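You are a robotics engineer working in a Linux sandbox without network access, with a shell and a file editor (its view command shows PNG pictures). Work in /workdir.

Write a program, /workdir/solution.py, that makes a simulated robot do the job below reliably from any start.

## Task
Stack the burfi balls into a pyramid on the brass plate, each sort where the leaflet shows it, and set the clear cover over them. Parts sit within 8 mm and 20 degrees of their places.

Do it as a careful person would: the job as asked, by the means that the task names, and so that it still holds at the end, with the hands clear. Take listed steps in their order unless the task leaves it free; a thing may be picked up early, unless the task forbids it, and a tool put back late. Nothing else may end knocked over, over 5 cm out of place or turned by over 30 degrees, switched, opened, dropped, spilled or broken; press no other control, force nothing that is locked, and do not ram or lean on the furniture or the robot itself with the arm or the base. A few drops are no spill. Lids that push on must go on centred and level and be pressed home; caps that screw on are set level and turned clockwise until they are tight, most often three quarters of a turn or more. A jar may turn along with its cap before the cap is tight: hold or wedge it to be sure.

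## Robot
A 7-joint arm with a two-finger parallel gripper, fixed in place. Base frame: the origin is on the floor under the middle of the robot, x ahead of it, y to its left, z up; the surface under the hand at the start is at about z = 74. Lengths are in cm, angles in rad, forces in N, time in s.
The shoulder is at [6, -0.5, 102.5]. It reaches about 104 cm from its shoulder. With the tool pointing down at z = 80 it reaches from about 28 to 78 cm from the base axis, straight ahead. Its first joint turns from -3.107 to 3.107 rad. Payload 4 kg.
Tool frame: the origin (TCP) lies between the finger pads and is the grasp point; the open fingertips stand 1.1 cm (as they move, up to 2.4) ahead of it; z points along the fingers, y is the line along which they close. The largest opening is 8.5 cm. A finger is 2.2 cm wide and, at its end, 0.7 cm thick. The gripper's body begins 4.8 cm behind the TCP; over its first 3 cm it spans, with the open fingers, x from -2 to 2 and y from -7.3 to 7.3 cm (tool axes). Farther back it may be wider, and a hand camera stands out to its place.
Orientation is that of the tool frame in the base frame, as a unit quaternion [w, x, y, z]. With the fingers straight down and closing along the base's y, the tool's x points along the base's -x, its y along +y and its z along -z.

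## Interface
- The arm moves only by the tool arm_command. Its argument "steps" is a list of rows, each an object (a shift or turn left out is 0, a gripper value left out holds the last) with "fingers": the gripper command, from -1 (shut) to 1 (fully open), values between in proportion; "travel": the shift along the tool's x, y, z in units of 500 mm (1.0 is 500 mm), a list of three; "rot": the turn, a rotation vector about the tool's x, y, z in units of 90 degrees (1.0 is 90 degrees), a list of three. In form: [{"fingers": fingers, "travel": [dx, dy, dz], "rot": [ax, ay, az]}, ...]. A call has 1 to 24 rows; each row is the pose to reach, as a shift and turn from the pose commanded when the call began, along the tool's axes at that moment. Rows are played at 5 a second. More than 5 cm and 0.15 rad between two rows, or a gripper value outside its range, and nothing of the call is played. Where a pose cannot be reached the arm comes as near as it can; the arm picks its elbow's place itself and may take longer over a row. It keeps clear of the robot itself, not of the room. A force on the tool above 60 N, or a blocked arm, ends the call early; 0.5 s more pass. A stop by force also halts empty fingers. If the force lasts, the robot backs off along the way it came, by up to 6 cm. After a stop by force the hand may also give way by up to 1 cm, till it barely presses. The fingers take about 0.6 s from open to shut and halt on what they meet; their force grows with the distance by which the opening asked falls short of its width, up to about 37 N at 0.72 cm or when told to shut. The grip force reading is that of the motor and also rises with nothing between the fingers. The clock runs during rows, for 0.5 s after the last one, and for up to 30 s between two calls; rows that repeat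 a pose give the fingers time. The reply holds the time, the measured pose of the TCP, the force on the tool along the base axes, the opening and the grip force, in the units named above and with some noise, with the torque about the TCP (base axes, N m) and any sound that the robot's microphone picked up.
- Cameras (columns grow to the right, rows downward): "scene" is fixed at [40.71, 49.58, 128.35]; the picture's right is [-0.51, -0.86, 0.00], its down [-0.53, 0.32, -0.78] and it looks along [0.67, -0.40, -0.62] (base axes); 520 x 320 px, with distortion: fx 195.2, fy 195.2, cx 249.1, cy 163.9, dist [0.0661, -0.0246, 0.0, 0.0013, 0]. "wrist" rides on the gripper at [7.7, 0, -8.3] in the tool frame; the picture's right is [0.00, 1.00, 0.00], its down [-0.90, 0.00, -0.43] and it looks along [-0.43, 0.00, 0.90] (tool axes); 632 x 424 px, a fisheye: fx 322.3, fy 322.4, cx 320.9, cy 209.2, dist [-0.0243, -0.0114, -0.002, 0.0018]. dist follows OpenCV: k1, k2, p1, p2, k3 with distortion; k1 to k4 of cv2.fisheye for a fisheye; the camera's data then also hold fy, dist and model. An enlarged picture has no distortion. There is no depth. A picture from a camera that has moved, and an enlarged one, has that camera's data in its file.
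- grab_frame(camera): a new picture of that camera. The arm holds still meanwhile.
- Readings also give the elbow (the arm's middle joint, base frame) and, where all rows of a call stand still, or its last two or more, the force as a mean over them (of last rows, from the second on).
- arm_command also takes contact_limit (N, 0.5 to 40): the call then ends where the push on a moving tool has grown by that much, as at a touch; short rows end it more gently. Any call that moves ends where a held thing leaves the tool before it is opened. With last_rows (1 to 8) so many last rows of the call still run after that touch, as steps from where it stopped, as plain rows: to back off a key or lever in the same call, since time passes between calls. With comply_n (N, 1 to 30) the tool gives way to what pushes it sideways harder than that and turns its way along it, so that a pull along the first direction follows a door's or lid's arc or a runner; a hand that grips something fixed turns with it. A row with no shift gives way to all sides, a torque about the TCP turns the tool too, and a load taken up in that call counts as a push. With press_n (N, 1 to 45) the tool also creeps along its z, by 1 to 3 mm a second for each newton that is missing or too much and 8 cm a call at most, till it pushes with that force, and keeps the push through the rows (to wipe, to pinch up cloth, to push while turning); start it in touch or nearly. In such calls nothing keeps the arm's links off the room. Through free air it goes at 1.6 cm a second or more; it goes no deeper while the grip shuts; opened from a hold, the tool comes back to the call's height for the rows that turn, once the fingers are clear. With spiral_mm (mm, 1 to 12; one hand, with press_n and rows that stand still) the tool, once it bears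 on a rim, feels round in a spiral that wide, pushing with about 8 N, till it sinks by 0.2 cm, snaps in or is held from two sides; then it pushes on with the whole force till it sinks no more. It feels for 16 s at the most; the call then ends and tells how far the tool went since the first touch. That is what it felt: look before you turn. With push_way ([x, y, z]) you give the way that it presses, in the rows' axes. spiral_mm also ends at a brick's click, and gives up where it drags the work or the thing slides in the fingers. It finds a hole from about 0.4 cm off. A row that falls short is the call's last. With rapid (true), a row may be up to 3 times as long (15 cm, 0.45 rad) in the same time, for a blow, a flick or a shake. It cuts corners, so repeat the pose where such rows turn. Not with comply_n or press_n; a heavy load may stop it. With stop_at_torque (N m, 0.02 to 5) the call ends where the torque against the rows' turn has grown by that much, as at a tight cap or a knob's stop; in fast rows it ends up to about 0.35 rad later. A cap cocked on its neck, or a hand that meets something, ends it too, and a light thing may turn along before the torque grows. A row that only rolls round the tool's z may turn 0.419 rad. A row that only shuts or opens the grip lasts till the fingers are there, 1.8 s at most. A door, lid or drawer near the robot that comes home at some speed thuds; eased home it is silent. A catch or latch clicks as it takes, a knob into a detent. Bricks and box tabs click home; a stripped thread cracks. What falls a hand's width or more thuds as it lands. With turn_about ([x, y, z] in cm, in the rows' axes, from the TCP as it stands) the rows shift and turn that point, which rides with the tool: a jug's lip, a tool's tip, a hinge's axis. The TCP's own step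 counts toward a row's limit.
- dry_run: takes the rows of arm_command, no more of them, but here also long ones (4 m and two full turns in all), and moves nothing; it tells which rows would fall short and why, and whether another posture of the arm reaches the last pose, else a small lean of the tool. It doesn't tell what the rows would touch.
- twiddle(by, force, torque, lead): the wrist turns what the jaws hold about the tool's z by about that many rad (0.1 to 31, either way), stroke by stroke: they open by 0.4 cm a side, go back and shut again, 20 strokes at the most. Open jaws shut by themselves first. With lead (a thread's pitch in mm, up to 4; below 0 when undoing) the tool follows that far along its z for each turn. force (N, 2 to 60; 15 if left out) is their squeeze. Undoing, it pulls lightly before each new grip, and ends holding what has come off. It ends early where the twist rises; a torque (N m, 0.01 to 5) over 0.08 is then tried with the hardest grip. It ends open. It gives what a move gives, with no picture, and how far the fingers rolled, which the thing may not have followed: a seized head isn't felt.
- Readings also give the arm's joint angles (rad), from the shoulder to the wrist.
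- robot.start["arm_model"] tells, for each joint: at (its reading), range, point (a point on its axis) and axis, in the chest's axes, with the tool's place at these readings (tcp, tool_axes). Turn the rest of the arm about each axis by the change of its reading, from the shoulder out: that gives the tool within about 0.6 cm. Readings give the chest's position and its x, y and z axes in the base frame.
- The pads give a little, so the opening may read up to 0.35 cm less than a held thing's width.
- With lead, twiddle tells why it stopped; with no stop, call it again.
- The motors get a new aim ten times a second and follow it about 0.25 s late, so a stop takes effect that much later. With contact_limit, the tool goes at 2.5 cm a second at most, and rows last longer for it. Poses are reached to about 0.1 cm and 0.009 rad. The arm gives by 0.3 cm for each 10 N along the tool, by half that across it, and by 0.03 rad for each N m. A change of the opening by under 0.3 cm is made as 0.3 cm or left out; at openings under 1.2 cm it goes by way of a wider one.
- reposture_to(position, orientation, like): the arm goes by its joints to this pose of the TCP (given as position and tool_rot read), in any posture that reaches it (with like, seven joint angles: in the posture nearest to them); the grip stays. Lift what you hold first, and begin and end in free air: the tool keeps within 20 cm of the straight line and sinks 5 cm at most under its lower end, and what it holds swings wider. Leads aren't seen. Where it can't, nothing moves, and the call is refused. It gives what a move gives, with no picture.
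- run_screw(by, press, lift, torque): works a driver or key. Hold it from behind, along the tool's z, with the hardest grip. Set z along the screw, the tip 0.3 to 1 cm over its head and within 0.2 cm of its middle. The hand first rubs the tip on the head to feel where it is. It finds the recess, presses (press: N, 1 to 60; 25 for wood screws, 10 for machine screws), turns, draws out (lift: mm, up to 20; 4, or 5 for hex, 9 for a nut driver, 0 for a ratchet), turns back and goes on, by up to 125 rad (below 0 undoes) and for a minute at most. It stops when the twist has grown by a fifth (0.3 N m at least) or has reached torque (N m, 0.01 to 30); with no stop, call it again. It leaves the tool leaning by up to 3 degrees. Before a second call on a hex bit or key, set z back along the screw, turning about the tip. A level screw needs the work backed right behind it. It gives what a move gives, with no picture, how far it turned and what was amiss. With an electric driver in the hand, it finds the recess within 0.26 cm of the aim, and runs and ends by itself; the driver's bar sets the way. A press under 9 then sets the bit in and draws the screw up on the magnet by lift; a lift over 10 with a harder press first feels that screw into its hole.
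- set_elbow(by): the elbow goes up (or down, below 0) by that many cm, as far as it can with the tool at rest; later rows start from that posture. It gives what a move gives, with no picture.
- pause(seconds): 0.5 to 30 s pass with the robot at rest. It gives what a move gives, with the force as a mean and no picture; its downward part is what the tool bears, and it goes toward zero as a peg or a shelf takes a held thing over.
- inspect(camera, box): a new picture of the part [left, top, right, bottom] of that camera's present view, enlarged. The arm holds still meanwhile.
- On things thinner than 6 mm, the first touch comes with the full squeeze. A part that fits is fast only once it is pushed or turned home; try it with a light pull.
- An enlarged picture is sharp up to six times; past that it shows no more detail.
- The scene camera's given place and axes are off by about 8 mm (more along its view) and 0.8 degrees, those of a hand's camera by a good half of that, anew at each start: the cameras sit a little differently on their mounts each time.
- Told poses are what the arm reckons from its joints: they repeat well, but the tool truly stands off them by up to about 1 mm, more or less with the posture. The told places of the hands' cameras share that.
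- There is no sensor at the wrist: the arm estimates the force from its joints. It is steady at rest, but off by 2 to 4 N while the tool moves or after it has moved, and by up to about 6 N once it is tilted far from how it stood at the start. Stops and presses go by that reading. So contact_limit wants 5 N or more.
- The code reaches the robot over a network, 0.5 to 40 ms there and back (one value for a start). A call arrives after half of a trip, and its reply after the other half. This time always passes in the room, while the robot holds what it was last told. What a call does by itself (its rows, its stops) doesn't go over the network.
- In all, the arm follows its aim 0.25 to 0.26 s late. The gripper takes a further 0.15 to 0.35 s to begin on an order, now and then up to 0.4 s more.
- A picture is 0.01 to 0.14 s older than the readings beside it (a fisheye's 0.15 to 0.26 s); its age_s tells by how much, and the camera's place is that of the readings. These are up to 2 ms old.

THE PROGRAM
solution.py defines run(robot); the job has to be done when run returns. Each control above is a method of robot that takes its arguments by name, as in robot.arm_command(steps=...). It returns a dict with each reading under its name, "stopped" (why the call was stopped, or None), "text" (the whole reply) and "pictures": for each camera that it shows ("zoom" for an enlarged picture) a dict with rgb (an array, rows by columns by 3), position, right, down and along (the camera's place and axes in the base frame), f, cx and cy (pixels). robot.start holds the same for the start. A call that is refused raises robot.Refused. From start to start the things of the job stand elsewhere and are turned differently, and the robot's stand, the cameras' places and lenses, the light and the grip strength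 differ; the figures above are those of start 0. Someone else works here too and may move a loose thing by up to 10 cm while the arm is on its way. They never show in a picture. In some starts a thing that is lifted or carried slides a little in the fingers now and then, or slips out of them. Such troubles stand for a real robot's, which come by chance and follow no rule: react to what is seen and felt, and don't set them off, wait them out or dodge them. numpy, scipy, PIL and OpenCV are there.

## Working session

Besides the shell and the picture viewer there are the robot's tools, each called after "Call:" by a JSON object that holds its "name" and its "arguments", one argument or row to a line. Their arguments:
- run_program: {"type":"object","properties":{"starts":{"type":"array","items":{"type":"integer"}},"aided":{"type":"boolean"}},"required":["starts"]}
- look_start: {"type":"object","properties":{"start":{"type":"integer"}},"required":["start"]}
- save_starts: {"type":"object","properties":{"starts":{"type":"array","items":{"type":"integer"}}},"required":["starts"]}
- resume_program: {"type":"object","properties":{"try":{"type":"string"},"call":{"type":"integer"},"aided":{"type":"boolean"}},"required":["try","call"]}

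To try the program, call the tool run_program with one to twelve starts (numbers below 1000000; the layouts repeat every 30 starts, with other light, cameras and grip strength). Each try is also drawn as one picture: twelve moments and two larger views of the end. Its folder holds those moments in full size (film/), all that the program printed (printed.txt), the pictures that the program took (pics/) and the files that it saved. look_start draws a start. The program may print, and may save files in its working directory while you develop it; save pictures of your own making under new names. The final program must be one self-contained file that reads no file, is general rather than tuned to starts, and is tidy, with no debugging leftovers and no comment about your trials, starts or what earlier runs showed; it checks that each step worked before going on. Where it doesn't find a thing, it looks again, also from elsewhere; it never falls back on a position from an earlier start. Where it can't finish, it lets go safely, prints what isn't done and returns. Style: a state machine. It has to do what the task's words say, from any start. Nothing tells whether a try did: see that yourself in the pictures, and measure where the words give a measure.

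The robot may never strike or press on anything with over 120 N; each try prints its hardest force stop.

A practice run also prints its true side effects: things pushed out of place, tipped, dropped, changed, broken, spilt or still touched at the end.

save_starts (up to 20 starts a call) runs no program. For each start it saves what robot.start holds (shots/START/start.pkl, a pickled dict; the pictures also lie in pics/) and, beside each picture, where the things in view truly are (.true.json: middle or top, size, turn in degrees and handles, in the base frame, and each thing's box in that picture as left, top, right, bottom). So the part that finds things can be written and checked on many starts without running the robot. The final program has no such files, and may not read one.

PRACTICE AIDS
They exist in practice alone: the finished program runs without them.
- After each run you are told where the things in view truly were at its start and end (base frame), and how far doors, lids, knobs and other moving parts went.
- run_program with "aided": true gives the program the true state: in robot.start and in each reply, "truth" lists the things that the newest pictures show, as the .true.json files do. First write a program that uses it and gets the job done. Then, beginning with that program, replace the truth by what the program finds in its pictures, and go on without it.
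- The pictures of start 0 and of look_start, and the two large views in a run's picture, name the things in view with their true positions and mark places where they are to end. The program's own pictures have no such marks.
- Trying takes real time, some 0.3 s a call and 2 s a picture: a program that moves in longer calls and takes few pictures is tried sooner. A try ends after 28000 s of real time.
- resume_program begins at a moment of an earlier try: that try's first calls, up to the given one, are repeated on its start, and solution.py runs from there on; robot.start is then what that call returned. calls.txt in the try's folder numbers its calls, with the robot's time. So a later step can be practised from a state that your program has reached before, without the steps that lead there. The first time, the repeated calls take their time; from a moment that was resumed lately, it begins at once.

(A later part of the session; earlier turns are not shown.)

Call:
{"name": "run_program", "arguments": {
  "starts": [7,8,9,10,12,13,14,15,16,17,18,19],
  "aided": true
}}

```text
start 7: the program ran to its end; ended at 450 s after 313 calls; force stops 0; side effects: none; picture: runs/008_start7/film.png
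truly, at the start (base frame, cm): brass plate middle [66.3, 13.5, 74.8], turned -77.0 degrees; peanut burfi ball middle [52.8, 46.0, 76.0], turned 90.0 degrees; peanut burfi ball middle [58.4, 45.8, 76.0], turned 43.0 degrees; peanut burfi ball middle [64.4, 45.2, 76.0], turned -78.0 degrees; peanut burfi ball middle [52.2, 39.9, 76.0], turned -11.0 degrees; peanut burfi ball middle [58.4, 39.7, 76.0], turned -132.0 degrees; sesame burfi ball middle [59.1, -4.4, 76.0], turned -83.0 degrees; sesame burfi ball middle [61.6, -9.5, 76.0], turned 92.0 degrees; sesame burfi ball middle [68.2, -9.2, 76.0], turned 28.0 degrees; sesame burfi ball middle [71.0, -4.2, 76.0], turned -36.0 degrees; peanut burfi ball middle [64.0, 38.9, 76.0], turned 82.0 degrees; peanut burfi ball middle [51.3, 34.2, 76.0], turned 105.0 degrees; peanut burfi ball middle [57.8, 33.8, 76.0], turned -72.0 degrees; peanut burfi ball middle [63.7, 33.0, 76.0], turned -13.0 degrees; coconut burfi ball middle [65.0, -4.2, 76.0], turned -162.0 degrees; clear cover middle [65.8, -28.7, 80.1], turned 51.0 degrees
truly, at the end (base frame, cm): brass plate middle [66.3, 13.5, 74.8], turned -77.0 degrees; peanut burfi ball middle [64.1, 15.0, 77.9], turned 93.0 degrees; peanut burfi ball middle [68.5, 12.1, 77.9], turned 46.0 degrees; peanut burfi ball middle [64.9, 11.3, 78.0], turned -172.0 degrees; peanut burfi ball middle [67.7, 15.7, 77.9], turned -35.0 degrees; sesame burfi ball middle [70.6, 10.8, 76.0], turned -79.0 degrees; sesame burfi ball middle [63.6, 9.2, 76.0], turned 69.0 degrees; sesame burfi ball middle [62.0, 16.3, 76.0], turned 30.0 degrees; sesame burfi ball middle [69.1, 17.8, 76.0], turned -65.0 degrees; peanut burfi ball middle [62.8, 12.8, 76.0], turned 86.0 degrees; peanut burfi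 ball middle [65.5, 17.1, 76.0], turned 103.0 degrees; peanut burfi ball middle [69.8, 14.3, 76.0], turned -75.0 degrees; coconut burfi ball middle [66.3, 13.5, 79.8], turned -157.0 degrees; clear cover middle [66.3, 13.6, 80.5], turned 89.0 degrees; leaflet middle [91.0, 13.0, 87.3], turned -92.0 degrees; steel tray middle [64.9, -6.7, 74.6], turned -89.0 degrees

start 8: the program ran to its end; ended at 442 s after 313 calls; force stops 0; side effects: none; picture: runs/008_start8/film.png
truly, at the start (base frame, cm): brass plate middle [59.9, 14.5, 74.8], turned 0.0 degrees; peanut burfi ball middle [53.8, 46.8, 76.0], turned 85.0 degrees; peanut burfi ball middle [59.3, 46.0, 76.0], turned 37.0 degrees; peanut burfi ball middle [65.1, 44.8, 76.0], turned -83.0 degrees; peanut burfi ball middle [52.5, 40.8, 76.0], turned -17.0 degrees; peanut burfi ball middle [58.7, 39.9, 76.0], turned -138.0 degrees; sesame burfi ball middle [50.3, -8.2, 76.0], turned -72.0 degrees; sesame burfi ball middle [53.7, -12.8, 76.0], turned 102.0 degrees; sesame burfi ball middle [60.2, -11.3, 76.0], turned 38.0 degrees; sesame burfi ball middle [61.9, -5.9, 76.0], turned -25.0 degrees; peanut burfi ball middle [64.2, 38.6, 76.0], turned 76.0 degrees; peanut burfi ball middle [51.1, 35.2, 76.0], turned 99.0 degrees; peanut burfi ball middle [57.5, 34.2, 76.0], turned -78.0 degrees; peanut burfi ball middle [63.3, 32.8, 76.0], turned -19.0 degrees; coconut burfi ball middle [56.1, -7.0, 76.0], turned -151.0 degrees; clear cover middle [57.5, -31.0, 80.1], turned -69.0 degrees
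truly, at the end (base frame, cm): brass plate middle [59.9, 14.5, 74.8], turned 0.0 degrees; peanut burfi ball middle [58.1, 16.3, 77.9], turned 91.0 degrees; peanut burfi ball middle [61.7, 12.7, 77.9], turned 35.0 degrees; peanut burfi ball middle [58.1, 12.7, 78.0], turned 168.0 degrees; peanut burfi ball middle [61.8, 16.3, 78.0], turned -16.0 degrees; sesame burfi ball middle [63.5, 10.9, 76.0], turned -73.0 degrees; sesame burfi ball middle [56.3, 10.9, 76.0], turned 71.0 degrees; sesame burfi ball middle [56.3, 18.1, 76.0], turned 38.0 degrees; sesame burfi ball middle [63.5, 18.1, 76.0], turned -62.0 degrees; peanut burfi ball middle [59.9, 18.1, 76.0], turned 72.0 degrees; peanut burfi ball middle [56.3, 14.5, 76.0], turned 102.0 degrees; peanut burfi ball middle [63.6, 14.5, 76.0], turned -78.0 degrees; coconut burfi ball middle [59.9, 14.5, 79.9], turned -122.0 degrees; clear cover middle [59.9, 14.5, 80.5], turned -22.0 degrees; leaflet middle [87.8, 0.5, 87.3], turned -102.0 degrees; steel tray middle [56.4, -9.5, 74.6], turned -79.0 degrees

start 9: the program ran to its end; ended at 442 s after 311 calls; force stops 0; side effects: none; picture: runs/008_start9/film.png
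truly, at the start (base frame, cm): brass plate middle [52.1, 12.6, 74.8], turned -86.0 degrees; peanut burfi ball middle [42.7, 41.6, 76.0], turned 94.0 degrees; peanut burfi ball middle [48.3, 41.8, 76.0], turned 46.0 degrees; peanut burfi ball middle [54.2, 41.5, 76.0], turned -74.0 degrees; peanut burfi ball middle [42.4, 35.5, 76.0], turned -7.0 degrees; peanut burfi ball middle [48.6, 35.7, 76.0], turned -129.0 degrees; sesame burfi ball middle [51.3, -5.3, 76.0], turned -82.0 degrees; sesame burfi ball middle [53.9, -10.3, 76.0], turned 93.0 degrees; sesame burfi ball middle [60.5, -9.9, 76.0], turned 29.0 degrees; sesame burfi ball middle [63.2, -4.9, 76.0], turned -35.0 degrees; peanut burfi ball middle [54.3, 35.3, 76.0], turned 86.0 degrees; peanut burfi ball middle [41.9, 29.7, 76.0], turned 108.0 degrees; peanut burfi ball middle [48.4, 29.8, 76.0], turned -69.0 degrees; peanut burfi ball middle [54.4, 29.4, 76.0], turned -10.0 degrees; coconut burfi ball middle [57.3, -5.0, 76.0], turned -161.0 degrees; clear cover middle [77.7, -28.1, 80.1], turned -58.0 degrees
truly, at the end (base frame, cm): brass plate middle [52.1, 12.6, 74.8], turned -86.0 degrees; peanut burfi ball middle [50.1, 14.3, 78.0], turned 95.0 degrees; peanut burfi ball middle [54.0, 10.9, 77.9], turned 40.0 degrees; peanut burfi ball middle [50.4, 10.7, 78.0], turned -111.0 degrees; peanut burfi ball middle [53.7, 14.5, 77.9], turned -45.0 degrees; peanut burfi ball middle [52.3, 9.0, 76.0], turned -135.0 degrees; sesame burfi ball middle [55.4, 16.4, 76.0], turned -116.0 degrees; sesame burfi ball middle [48.2, 15.9, 76.0], turned 92.0 degrees; sesame burfi ball middle [48.7, 8.7, 76.0], turned -3.0 degrees; sesame burfi ball middle [55.9, 9.2, 76.0], turned -36.0 degrees; peanut burfi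 ball middle [51.8, 16.2, 76.0], turned 75.0 degrees; peanut burfi ball middle [48.4, 12.3, 76.0], turned 109.0 degrees; peanut burfi ball middle [55.6, 12.8, 76.0], turned -69.0 degrees; coconut burfi ball middle [52.1, 12.6, 79.9], turned -161.0 degrees; clear cover middle [52.2, 12.7, 80.5], turned -21.0 degrees; steel tray middle [57.2, -7.5, 74.6], turned -88.0 degrees

start 10: the program ran to its end; ended at 447 s after 312 calls; force stops 0; side effects: none; picture: runs/008_start10/film.png
truly, at the start (base frame, cm): brass plate middle [56.3, 7.9, 74.8], turned 4.0 degrees; peanut burfi ball middle [45.5, 41.5, 76.0], turned 66.0 degrees; peanut burfi ball middle [50.5, 39.0, 76.0], turned 18.0 degrees; peanut burfi ball middle [55.7, 36.0, 76.0], turned -102.0 degrees; peanut burfi ball middle [42.4, 36.2, 76.0], turned -35.0 degrees; peanut burfi ball middle [48.0, 33.4, 76.0], turned -156.0 degrees; sesame burfi ball middle [52.7, -8.8, 76.0], turned -83.0 degrees; sesame burfi ball middle [55.2, -13.9, 76.0], turned 91.0 degrees; sesame burfi ball middle [61.8, -13.8, 76.0], turned 27.0 degrees; sesame burfi ball middle [64.6, -8.8, 76.0], turned -36.0 degrees; peanut burfi ball middle [52.8, 30.4, 76.0], turned 58.0 degrees; peanut burfi ball middle [39.2, 31.3, 76.0], turned 80.0 degrees; peanut burfi ball middle [45.0, 28.3, 76.0], turned -96.0 degrees; peanut burfi ball middle [50.1, 25.2, 76.0], turned -38.0 degrees; coconut burfi ball middle [58.7, -8.7, 76.0], turned -162.0 degrees; clear cover middle [42.6, -36.2, 80.1], turned 124.0 degrees
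truly, at the end (base frame, cm): brass plate middle [56.3, 7.9, 74.8], turned 4.0 degrees; peanut burfi ball middle [54.4, 9.5, 78.0], turned 65.0 degrees; peanut burfi ball middle [58.2, 6.1, 77.9], turned 13.0 degrees; peanut burfi ball middle [56.5, 4.3, 76.0], turned -104.0 degrees; peanut burfi ball middle [54.7, 5.9, 78.0], turned -70.0 degrees; peanut burfi ball middle [56.1, 11.4, 76.0], turned -164.0 degrees; sesame burfi ball middle [59.7, 11.7, 76.0], turned -116.0 degrees; sesame burfi ball middle [52.5, 11.2, 76.0], turned 94.0 degrees; sesame burfi ball middle [53.0, 4.0, 76.0], turned 3.0 degrees; sesame burfi ball middle [60.2, 4.5, 76.0], turned -39.0 degrees; peanut burfi ball middle [59.9, 8.1, 76.0], turned 54.0 degrees; peanut burfi ball middle [58.0, 9.8, 77.9], turned 42.0 degrees; peanut burfi ball middle [52.7, 7.6, 76.0], turned -98.0 degrees; coconut burfi ball middle [56.4, 7.8, 79.9], turned -161.0 degrees; clear cover middle [56.2, 7.9, 80.5], turned 178.0 degrees; steel tray middle [58.5, -11.2, 74.6], turned -90.0 degrees

start 12: the program ran to its end; ended at 442 s after 314 calls; force stops 0; side effects: none; picture: runs/008_start12/film.png
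truly, at the start (base frame, cm): brass plate middle [63.0, 2.8, 74.8], turned -85.0 degrees; peanut burfi ball middle [50.3, 35.0, 76.0], turned 115.0 degrees; peanut burfi ball middle [55.5, 37.1, 76.0], turned 67.0 degrees; peanut burfi ball middle [61.2, 39.0, 76.0], turned -53.0 degrees; peanut burfi ball middle [52.3, 29.2, 76.0], turned 13.0 degrees; peanut burfi ball middle [58.0, 31.5, 76.0], turned -108.0 degrees; sesame burfi ball middle [50.9, -14.6, 76.0], turned -89.0 degrees; sesame burfi ball middle [52.9, -19.9, 76.0], turned 86.0 degrees; sesame burfi ball middle [59.5, -20.4, 76.0], turned 21.0 degrees; sesame burfi ball middle [62.7, -15.7, 76.0], turned -42.0 degrees; peanut burfi ball middle [63.4, 33.1, 76.0], turned 107.0 degrees; peanut burfi ball middle [53.8, 23.6, 76.0], turned 129.0 degrees; peanut burfi ball middle [59.9, 25.9, 76.0], turned -48.0 degrees; peanut burfi ball middle [65.6, 27.7, 76.0], turned 11.0 degrees; coconut burfi ball middle [56.9, -15.0, 76.0], turned -168.0 degrees; clear cover middle [53.8, -37.1, 80.1], turned -17.0 degrees
truly, at the end (base frame, cm): brass plate middle [63.0, 2.8, 74.8], turned -85.0 degrees; peanut burfi ball middle [61.3, 0.8, 77.9], turned 79.0 degrees; peanut burfi ball middle [65.0, 1.1, 77.9], turned 66.0 degrees; peanut burfi ball middle [61.0, 4.5, 78.0], turned -53.0 degrees; peanut burfi ball middle [62.7, 6.4, 76.0], turned 16.0 degrees; sesame burfi ball middle [66.9, -0.5, 76.0], turned -88.0 degrees; sesame burfi ball middle [59.7, -1.1, 76.0], turned 66.0 degrees; sesame burfi ball middle [59.1, 6.1, 76.0], turned 21.0 degrees; sesame burfi ball middle [66.3, 6.7, 76.0], turned -64.0 degrees; peanut burfi ball middle [64.6, 4.7, 78.0], turned 79.0 degrees; peanut burfi ball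 middle [66.6, 3.1, 76.0], turned -49.0 degrees; peanut burfi ball middle [59.4, 2.5, 76.0], turned 10.0 degrees; coconut burfi ball middle [63.0, 2.7, 79.9], turned -162.0 degrees; clear cover middle [63.0, 2.8, 80.5], turned 24.0 degrees; leaflet middle [87.8, -2.0, 87.3], turned -95.0 degrees; steel tray middle [56.4, -17.5, 74.6], turned -96.0 degrees

start 13: the program ran to its end; ended at 462 s after 317 calls; force stops 0; side effects: none; picture: runs/008_start13/film.png
truly, at the start (base frame, cm): brass plate middle [46.2, 7.7, 74.8], turned -98.0 degrees; peanut burfi ball middle [55.3, 41.6, 76.0], turned 98.0 degrees; peanut burfi ball middle [60.8, 42.2, 76.0], turned 50.0 degrees; peanut burfi ball middle [66.8, 42.3, 76.0], turned -70.0 degrees; peanut burfi ball middle [55.5, 35.5, 76.0], turned -3.0 degrees; peanut burfi ball middle [61.6, 36.1, 76.0], turned -124.0 degrees; sesame burfi ball middle [57.3, -10.9, 76.0], turned -99.0 degrees; sesame burfi ball middle [58.4, -16.5, 76.0], turned 76.0 degrees; sesame burfi ball middle [64.8, -18.1, 76.0], turned 11.0 degrees; sesame burfi ball middle [68.8, -14.1, 76.0], turned -52.0 degrees; peanut burfi ball middle [67.3, 36.1, 76.0], turned 90.0 degrees; peanut burfi ball middle [55.4, 29.7, 76.0], turned 112.0 degrees; peanut burfi ball middle [61.8, 30.2, 76.0], turned -65.0 degrees; peanut burfi ball middle [67.8, 30.2, 76.0], turned -6.0 degrees; coconut burfi ball middle [63.1, -12.4, 76.0], turned -178.0 degrees; clear cover middle [52.0, -37.5, 80.1], turned 142.0 degrees
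truly, at the end (base frame, cm): brass plate middle [46.2, 7.7, 74.8], turned -98.0 degrees; peanut burfi ball middle [48.3, 9.3, 77.9], turned 95.0 degrees; peanut burfi ball middle [47.8, 5.6, 78.0], turned 51.0 degrees; peanut burfi ball middle [44.7, 9.7, 78.0], turned -136.0 degrees; peanut burfi ball middle [42.7, 8.2, 76.0], turned -5.0 degrees; peanut burfi ball middle [45.7, 4.1, 76.0], turned -143.0 degrees; sesame burfi ball middle [50.4, 10.8, 76.0], turned -139.0 degrees; sesame burfi ball middle [49.3, 3.6, 76.0], turned 77.0 degrees; sesame burfi ball middle [42.2, 4.6, 76.0], turned -26.0 degrees; sesame burfi ball middle [43.2, 11.8, 76.0], turned -53.0 degrees; peanut burfi ball middle [44.2, 6.1, 78.0], turned 88.0 degrees; peanut burfi ball middle [49.8, 7.2, 76.0], turned -64.0 degrees; peanut burfi ball middle [46.7, 11.3, 76.0], turned -14.0 degrees; coconut burfi ball middle [46.3, 7.6, 79.9], turned -150.0 degrees; clear cover middle [46.1, 7.7, 80.5], turned -168.0 degrees; steel tray middle [62.3, -14.8, 74.6], turned -106.0 degrees

start 14: the program ran to its end; ended at 448 s after 313 calls; force stops 0; side effects: none; picture: runs/008_start14/film.png
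truly, at the start (base frame, cm): brass plate middle [60.7, 3.6, 74.8], turned -88.0 degrees; peanut burfi ball middle [49.7, 35.2, 76.0], turned 112.0 degrees; peanut burfi ball middle [55.0, 37.1, 76.0], turned 64.0 degrees; peanut burfi ball middle [60.8, 38.7, 76.0], turned -56.0 degrees; peanut burfi ball middle [51.4, 29.3, 76.0], turned 11.0 degrees; peanut burfi ball middle [57.2, 31.4, 76.0], turned -111.0 degrees; sesame burfi ball middle [54.4, -13.6, 76.0], turned -79.0 degrees; sesame burfi ball middle [57.3, -18.5, 76.0], turned 96.0 degrees; sesame burfi ball middle [63.9, -17.8, 76.0], turned 32.0 degrees; sesame burfi ball middle [66.3, -12.6, 76.0], turned -32.0 degrees; peanut burfi ball middle [62.7, 32.7, 76.0], turned 104.0 degrees; peanut burfi ball middle [52.6, 23.7, 76.0], turned 126.0 degrees; peanut burfi ball middle [58.8, 25.7, 76.0], turned -51.0 degrees; peanut burfi ball middle [64.6, 27.1, 76.0], turned 8.0 degrees; coconut burfi ball middle [60.4, -13.0, 76.0], turned -158.0 degrees; clear cover middle [56.7, -39.2, 80.1], turned -158.0 degrees
truly, at the end (base frame, cm): brass plate middle [60.7, 3.6, 74.8], turned -88.0 degrees; peanut burfi ball middle [59.0, 1.7, 77.9], turned 75.0 degrees; peanut burfi ball middle [62.7, 1.8, 78.0], turned 61.0 degrees; peanut burfi ball middle [58.9, 5.3, 77.9], turned -56.0 degrees; peanut burfi ball middle [60.6, 7.2, 76.0], turned 7.0 degrees; sesame burfi ball middle [64.5, 0.1, 76.0], turned -81.0 degrees; sesame burfi ball middle [57.3, -0.2, 76.0], turned 72.0 degrees; sesame burfi ball middle [57.0, 7.0, 76.0], turned 32.0 degrees; sesame burfi ball middle [64.2, 7.3, 76.0], turned -60.0 degrees; peanut burfi ball middle [62.5, 5.4, 78.0], turned 77.0 degrees; peanut burfi ball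 middle [64.3, 3.7, 76.0], turned -48.0 degrees; peanut burfi ball middle [57.1, 3.4, 76.0], turned 6.0 degrees; coconut burfi ball middle [60.7, 3.5, 79.9], turned -162.0 degrees; clear cover middle [60.7, 3.6, 80.5], turned -116.0 degrees; leaflet middle [85.5, 9.8, 87.3], turned -95.0 degrees; steel tray middle [60.4, -15.5, 74.6], turned -85.0 degrees

start 15: the program ran to its end; ended at 450 s after 315 calls; force stops 0; side effects: none; picture: runs/008_start15/film.png
truly, at the start (base frame, cm): brass plate middle [61.6, 7.8, 74.8], turned 171.0 degrees; peanut burfi ball middle [40.3, 38.8, 76.0], turned 94.0 degrees; peanut burfi ball middle [45.8, 39.0, 76.0], turned 46.0 degrees; peanut burfi ball middle [51.8, 38.7, 76.0], turned -74.0 degrees; peanut burfi ball middle [40.0, 32.7, 76.0], turned -7.0 degrees; peanut burfi ball middle [46.2, 32.9, 76.0], turned -129.0 degrees; sesame burfi ball middle [54.4, -9.9, 76.0], turned -84.0 degrees; sesame burfi ball middle [56.8, -15.0, 76.0], turned 91.0 degrees; sesame burfi ball middle [63.4, -14.9, 76.0], turned 26.0 degrees; sesame burfi ball middle [66.2, -9.9, 76.0], turned -37.0 degrees; peanut burfi ball middle [51.8, 32.5, 76.0], turned 86.0 degrees; peanut burfi ball middle [39.5, 26.9, 76.0], turned 108.0 degrees; peanut burfi ball middle [46.0, 27.0, 76.0], turned -69.0 degrees; peanut burfi ball middle [52.0, 26.5, 76.0], turned -10.0 degrees; coconut burfi ball middle [60.3, -9.8, 76.0], turned -163.0 degrees; clear cover middle [65.6, -33.0, 80.1], turned 179.0 degrees
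truly, at the end (base frame, cm): brass plate middle [61.6, 7.8, 74.8], turned 171.0 degrees; peanut burfi ball middle [60.1, 9.8, 77.9], turned 81.0 degrees; peanut burfi ball middle [63.0, 5.7, 78.0], turned 40.0 degrees; peanut burfi ball middle [63.7, 9.2, 78.0], turned -75.0 degrees; peanut burfi ball middle [59.5, 6.3, 77.9], turned -10.0 degrees; peanut burfi ball middle [61.0, 4.2, 76.0], turned -147.0 degrees; sesame burfi ball middle [64.6, 3.6, 76.0], turned -87.0 degrees; sesame burfi ball middle [57.4, 4.8, 76.0], turned 55.0 degrees; sesame burfi ball middle [58.6, 11.9, 76.0], turned 27.0 degrees; sesame burfi ball middle [65.8, 10.7, 76.0], turned -81.0 degrees; peanut burfi ball middle [58.0, 8.4, 76.0], turned 84.0 degrees; peanut burfi ball middle [62.2, 11.3, 76.0], turned 90.0 degrees; peanut burfi ball middle [65.1, 7.2, 76.0], turned -70.0 degrees; coconut burfi ball middle [61.6, 7.8, 79.9], turned -144.0 degrees; clear cover middle [61.6, 7.8, 80.5], turned -144.0 degrees; leaflet middle [86.6, 9.5, 87.3], turned -86.0 degrees

start 16: the program ran to its end; ended at 442 s after 313 calls; force stops 0; side effects: none; picture: runs/008_start16/film.png
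truly, at the start (base frame, cm): brass plate middle [67.5, 6.9, 74.8], turned -90.0 degrees; peanut burfi ball middle [54.1, 37.7, 76.0], turned 107.0 degrees; peanut burfi ball middle [59.5, 39.2, 76.0], turned 60.0 degrees; peanut burfi ball middle [65.4, 40.3, 76.0], turned -61.0 degrees; peanut burfi ball middle [55.3, 31.7, 76.0], turned 6.0 degrees; peanut burfi ball middle [61.3, 33.3, 76.0], turned -115.0 degrees; sesame burfi ball middle [55.4, -9.4, 76.0], turned -93.0 degrees; sesame burfi ball middle [57.0, -14.8, 76.0], turned 82.0 degrees; sesame burfi ball middle [63.5, -15.7, 76.0], turned 18.0 degrees; sesame burfi ball middle [67.1, -11.2, 76.0], turned -46.0 degrees; peanut burfi ball middle [66.9, 34.2, 76.0], turned 99.0 degrees; peanut burfi ball middle [56.2, 25.9, 76.0], turned 122.0 degrees; peanut burfi ball middle [62.5, 27.5, 76.0], turned -55.0 degrees; peanut burfi ball middle [68.4, 28.5, 76.0], turned 4.0 degrees; coconut burfi ball middle [61.2, -10.2, 76.0], turned -172.0 degrees; clear cover middle [61.4, -36.6, 80.1], turned 81.0 degrees
truly, at the end (base frame, cm): brass plate middle [67.5, 6.9, 74.8], turned -90.0 degrees; peanut burfi ball middle [65.8, 8.7, 77.9], turned 112.0 degrees; peanut burfi ball middle [65.7, 5.1, 78.0], turned 18.0 degrees; peanut burfi ball middle [69.4, 5.1, 77.9], turned -121.0 degrees; peanut burfi ball middle [69.4, 8.7, 77.9], turned -25.0 degrees; peanut burfi ball middle [67.6, 10.5, 76.0], turned -116.0 degrees; sesame burfi ball middle [71.1, 3.3, 76.0], turned -90.0 degrees; sesame burfi ball middle [63.9, 3.3, 76.0], turned 54.0 degrees; sesame burfi ball middle [64.0, 10.5, 76.0], turned 20.0 degrees; sesame burfi ball middle [71.2, 10.5, 76.0], turned -82.0 degrees; peanut burfi ball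 middle [67.5, 3.3, 76.0], turned 101.0 degrees; peanut burfi ball middle [64.0, 6.9, 76.0], turned 124.0 degrees; peanut burfi ball middle [71.2, 6.9, 76.0], turned 0.0 degrees; coconut burfi ball middle [67.5, 6.8, 79.8], turned -166.0 degrees; clear cover middle [67.5, 7.0, 80.5], turned 121.0 degrees; leaflet middle [91.2, 3.7, 87.3], turned -91.0 degrees

start 17: the program ran to its end; ended at 436 s after 311 calls; force stops 0; side effects: none; picture: runs/008_start17/film.png
truly, at the start (base frame, cm): brass plate middle [55.9, 3.0, 74.8], turned 179.0 degrees; peanut burfi ball middle [54.1, 34.2, 76.0], turned 79.0 degrees; peanut burfi ball middle [59.5, 32.9, 76.0], turned 31.0 degrees; peanut burfi ball middle [65.2, 31.1, 76.0], turned -89.0 degrees; peanut burfi ball middle [52.3, 28.3, 76.0], turned -22.0 degrees; peanut burfi ball middle [58.3, 26.9, 76.0], turned -143.0 degrees; sesame burfi ball middle [49.7, -13.7, 76.0], turned -99.0 degrees; sesame burfi ball middle [50.7, -19.3, 76.0], turned 75.0 degrees; sesame burfi ball middle [57.1, -21.0, 76.0], turned 11.0 degrees; sesame burfi ball middle [61.1, -17.0, 76.0], turned -53.0 degrees; peanut burfi ball middle [63.6, 25.0, 76.0], turned 71.0 degrees; peanut burfi ball middle [50.3, 22.9, 76.0], turned 93.0 degrees; peanut burfi ball middle [56.6, 21.2, 76.0], turned -83.0 degrees; peanut burfi ball middle [62.2, 19.3, 76.0], turned -25.0 degrees; coconut burfi ball middle [55.5, -15.3, 76.0], turned -179.0 degrees; clear cover middle [61.0, -39.9, 80.1], turned -56.0 degrees
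truly, at the end (base frame, cm): brass plate middle [55.9, 3.0, 74.8], turned 179.0 degrees; peanut burfi ball middle [54.1, 4.7, 77.9], turned 87.0 degrees; peanut burfi ball middle [57.7, 1.1, 77.9], turned 27.0 degrees; peanut burfi ball middle [54.1, 1.1, 78.0], turned -108.0 degrees; peanut burfi ball middle [57.7, 4.7, 77.9], turned -55.0 degrees; peanut burfi ball middle [55.9, -0.6, 76.0], turned -142.0 degrees; sesame burfi ball middle [59.6, 6.5, 76.0], turned -128.0 degrees; sesame burfi ball middle [52.4, 6.6, 76.0], turned 71.0 degrees; sesame burfi ball middle [52.2, -0.6, 76.0], turned -12.0 degrees; sesame burfi ball middle [59.5, -0.7, 76.0], turned -51.0 degrees; peanut burfi ball middle [56.0, 6.6, 76.0], turned 69.0 degrees; peanut burfi ball middle [52.3, 3.0, 76.0], turned 92.0 degrees; peanut burfi ball middle [59.5, 2.9, 76.0], turned -83.0 degrees; coconut burfi ball middle [55.9, 2.9, 79.9], turned 179.0 degrees; clear cover middle [54.8, -45.6, 80.1], turned -57.0 degrees; steel tray middle [54.6, -17.6, 74.6], turned -106.0 degrees

start 18: the program ran to its end; ended at 441 s after 312 calls; force stops 0; side effects: none; picture: runs/008_start18/film.png
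truly, at the start (base frame, cm): brass plate middle [65.5, 4.8, 74.8], turned -88.0 degrees; peanut burfi ball middle [52.4, 33.5, 76.0], turned 113.0 degrees; peanut burfi ball middle [57.6, 35.4, 76.0], turned 66.0 degrees; peanut burfi ball middle [63.3, 37.2, 76.0], turned -55.0 degrees; peanut burfi ball middle [54.1, 27.6, 76.0], turned 12.0 degrees; peanut burfi ball middle [59.9, 29.8, 76.0], turned -109.0 degrees; sesame burfi ball middle [63.7, -17.2, 76.0], turned -97.0 degrees; sesame burfi ball middle [64.9, -22.7, 76.0], turned 78.0 degrees; sesame burfi ball middle [71.4, -24.1, 76.0], turned 13.0 degrees; sesame burfi ball middle [75.2, -19.9, 76.0], turned -50.0 degrees; peanut burfi ball middle [65.4, 31.3, 76.0], turned 105.0 degrees; peanut burfi ball middle [55.5, 21.9, 76.0], turned 128.0 degrees; peanut burfi ball middle [61.7, 24.1, 76.0], turned -49.0 degrees; peanut burfi ball middle [67.4, 25.7, 76.0], turned 9.0 degrees; coconut burfi ball middle [69.5, -18.4, 76.0], turned -176.0 degrees; clear cover middle [70.6, -44.9, 80.1], turned -131.0 degrees
truly, at the end (base frame, cm): brass plate middle [65.5, 4.8, 74.8], turned -88.0 degrees; peanut burfi ball middle [63.8, 2.9, 77.9], turned 79.0 degrees; peanut burfi ball middle [67.5, 3.1, 77.9], turned 61.0 degrees; peanut burfi ball middle [63.7, 6.5, 78.0], turned -56.0 degrees; peanut burfi ball middle [65.4, 8.4, 76.0], turned 12.0 degrees; peanut burfi ball middle [65.7, 1.2, 76.0], turned -109.0 degrees; sesame burfi ball middle [69.0, 8.6, 76.0], turned -120.0 degrees; sesame burfi ball middle [61.8, 8.2, 76.0], turned 75.0 degrees; sesame burfi ball middle [62.1, 1.1, 76.0], turned -10.0 degrees; sesame burfi ball middle [69.3, 1.3, 76.0], turned -59.0 degrees; peanut burfi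 ball middle [67.3, 6.7, 78.0], turned 78.0 degrees; peanut burfi ball middle [69.2, 5.0, 76.0], turned 129.0 degrees; peanut burfi ball middle [62.0, 4.6, 76.0], turned 12.0 degrees; coconut burfi ball middle [65.6, 4.7, 79.9], turned -177.0 degrees; clear cover middle [65.5, 4.8, 80.5], turned -92.0 degrees; leaflet middle [97.2, 1.8, 87.3], turned -91.0 degrees

start 19: the program ran to its end; ended at 454 s after 313 calls; force stops 0; side effects: none; picture: runs/008_start19/film.png
truly, at the start (base frame, cm): brass plate middle [67.2, 8.8, 74.8], turned -99.0 degrees; peanut burfi ball middle [57.2, 38.3, 76.0], turned 93.0 degrees; peanut burfi ball middle [62.8, 38.4, 76.0], turned 45.0 degrees; peanut burfi ball middle [68.8, 38.0, 76.0], turned -75.0 degrees; peanut burfi ball middle [56.8, 32.2, 76.0], turned -8.0 degrees; peanut burfi ball middle [63.0, 32.3, 76.0], turned -130.0 degrees; sesame burfi ball middle [66.6, -9.9, 76.0], turned -83.0 degrees; sesame burfi ball middle [69.1, -14.9, 76.0], turned 91.0 degrees; sesame burfi ball middle [75.8, -14.8, 76.0], turned 27.0 degrees; sesame burfi ball middle [78.5, -9.8, 76.0], turned -36.0 degrees; peanut burfi ball middle [68.7, 31.8, 76.0], turned 85.0 degrees; peanut burfi ball middle [56.2, 26.4, 76.0], turned 107.0 degrees; peanut burfi ball middle [62.7, 26.4, 76.0], turned -70.0 degrees; peanut burfi ball middle [68.7, 25.9, 76.0], turned -11.0 degrees; coconut burfi ball middle [72.6, -9.7, 76.0], turned -162.0 degrees; clear cover middle [65.6, -36.5, 80.1], turned -24.0 degrees
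truly, at the end (base frame, cm): brass plate middle [67.2, 8.8, 74.8], turned -99.0 degrees; peanut burfi ball middle [65.6, 10.8, 77.9], turned 93.0 degrees; peanut burfi ball middle [68.7, 6.7, 77.9], turned 54.0 degrees; peanut burfi ball middle [65.1, 7.2, 77.9], turned -92.0 degrees; peanut burfi ball middle [69.2, 10.3, 77.9], turned -11.0 degrees; peanut burfi ball middle [66.6, 5.2, 76.0], turned -145.0 degrees; sesame burfi ball middle [71.3, 11.8, 76.0], turned -124.0 degrees; sesame burfi ball middle [64.1, 12.9, 76.0], turned 92.0 degrees; sesame burfi ball middle [63.1, 5.7, 76.0], turned -12.0 degrees; sesame burfi ball middle [70.2, 4.6, 76.0], turned -63.0 degrees; peanut burfi ball middle [67.7, 12.3, 76.0], turned 75.0 degrees; peanut burfi ball middle [63.6, 9.3, 76.0], turned 107.0 degrees; peanut burfi ball middle [70.8, 8.2, 76.0], turned -67.0 degrees; coconut burfi ball middle [67.2, 8.8, 79.9], turned -147.0 degrees; clear cover middle [67.2, 8.8, 80.5], turned 15.0 degrees; steel tray middle [72.4, -12.2, 74.6], turned -90.0 degrees
```

```bash
cd /workdir; for d in runs/008*; do echo $d; grep -E "MOVED|LOST|SLID|STOP|none|END|Error" $d/notes.txt | cut -c1-160; done
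```

```text
runs/008_start10
SLID [ 0.04 -0.14  0.07]
SLID [-0.09  0.12  0.06]
END 447.4
runs/008_start12
END 441.9
runs/008_start13
END 462.1
runs/008_start14
SLID [-0.2   0.02  0.  ]
SLID [-0.02  0.09  0.43]
END 448.2
runs/008_start15
END 449.8
runs/008_start16
SLID near [-0.07 -0.03  0.33]
END 441.6
runs/008_start17
MOVED clear [ 61.  -39.9  80.1] [ 54.8 -45.6  80.1] coverat 410.8
END 436.0
runs/008_start18
END 440.8
runs/008_start19
END 453.9
runs/008_start7
END 450.1
runs/008_start8
END 442.2
runs/008_start9
SLID [ 0.04 -0.18  0.05]
END 442.4
```

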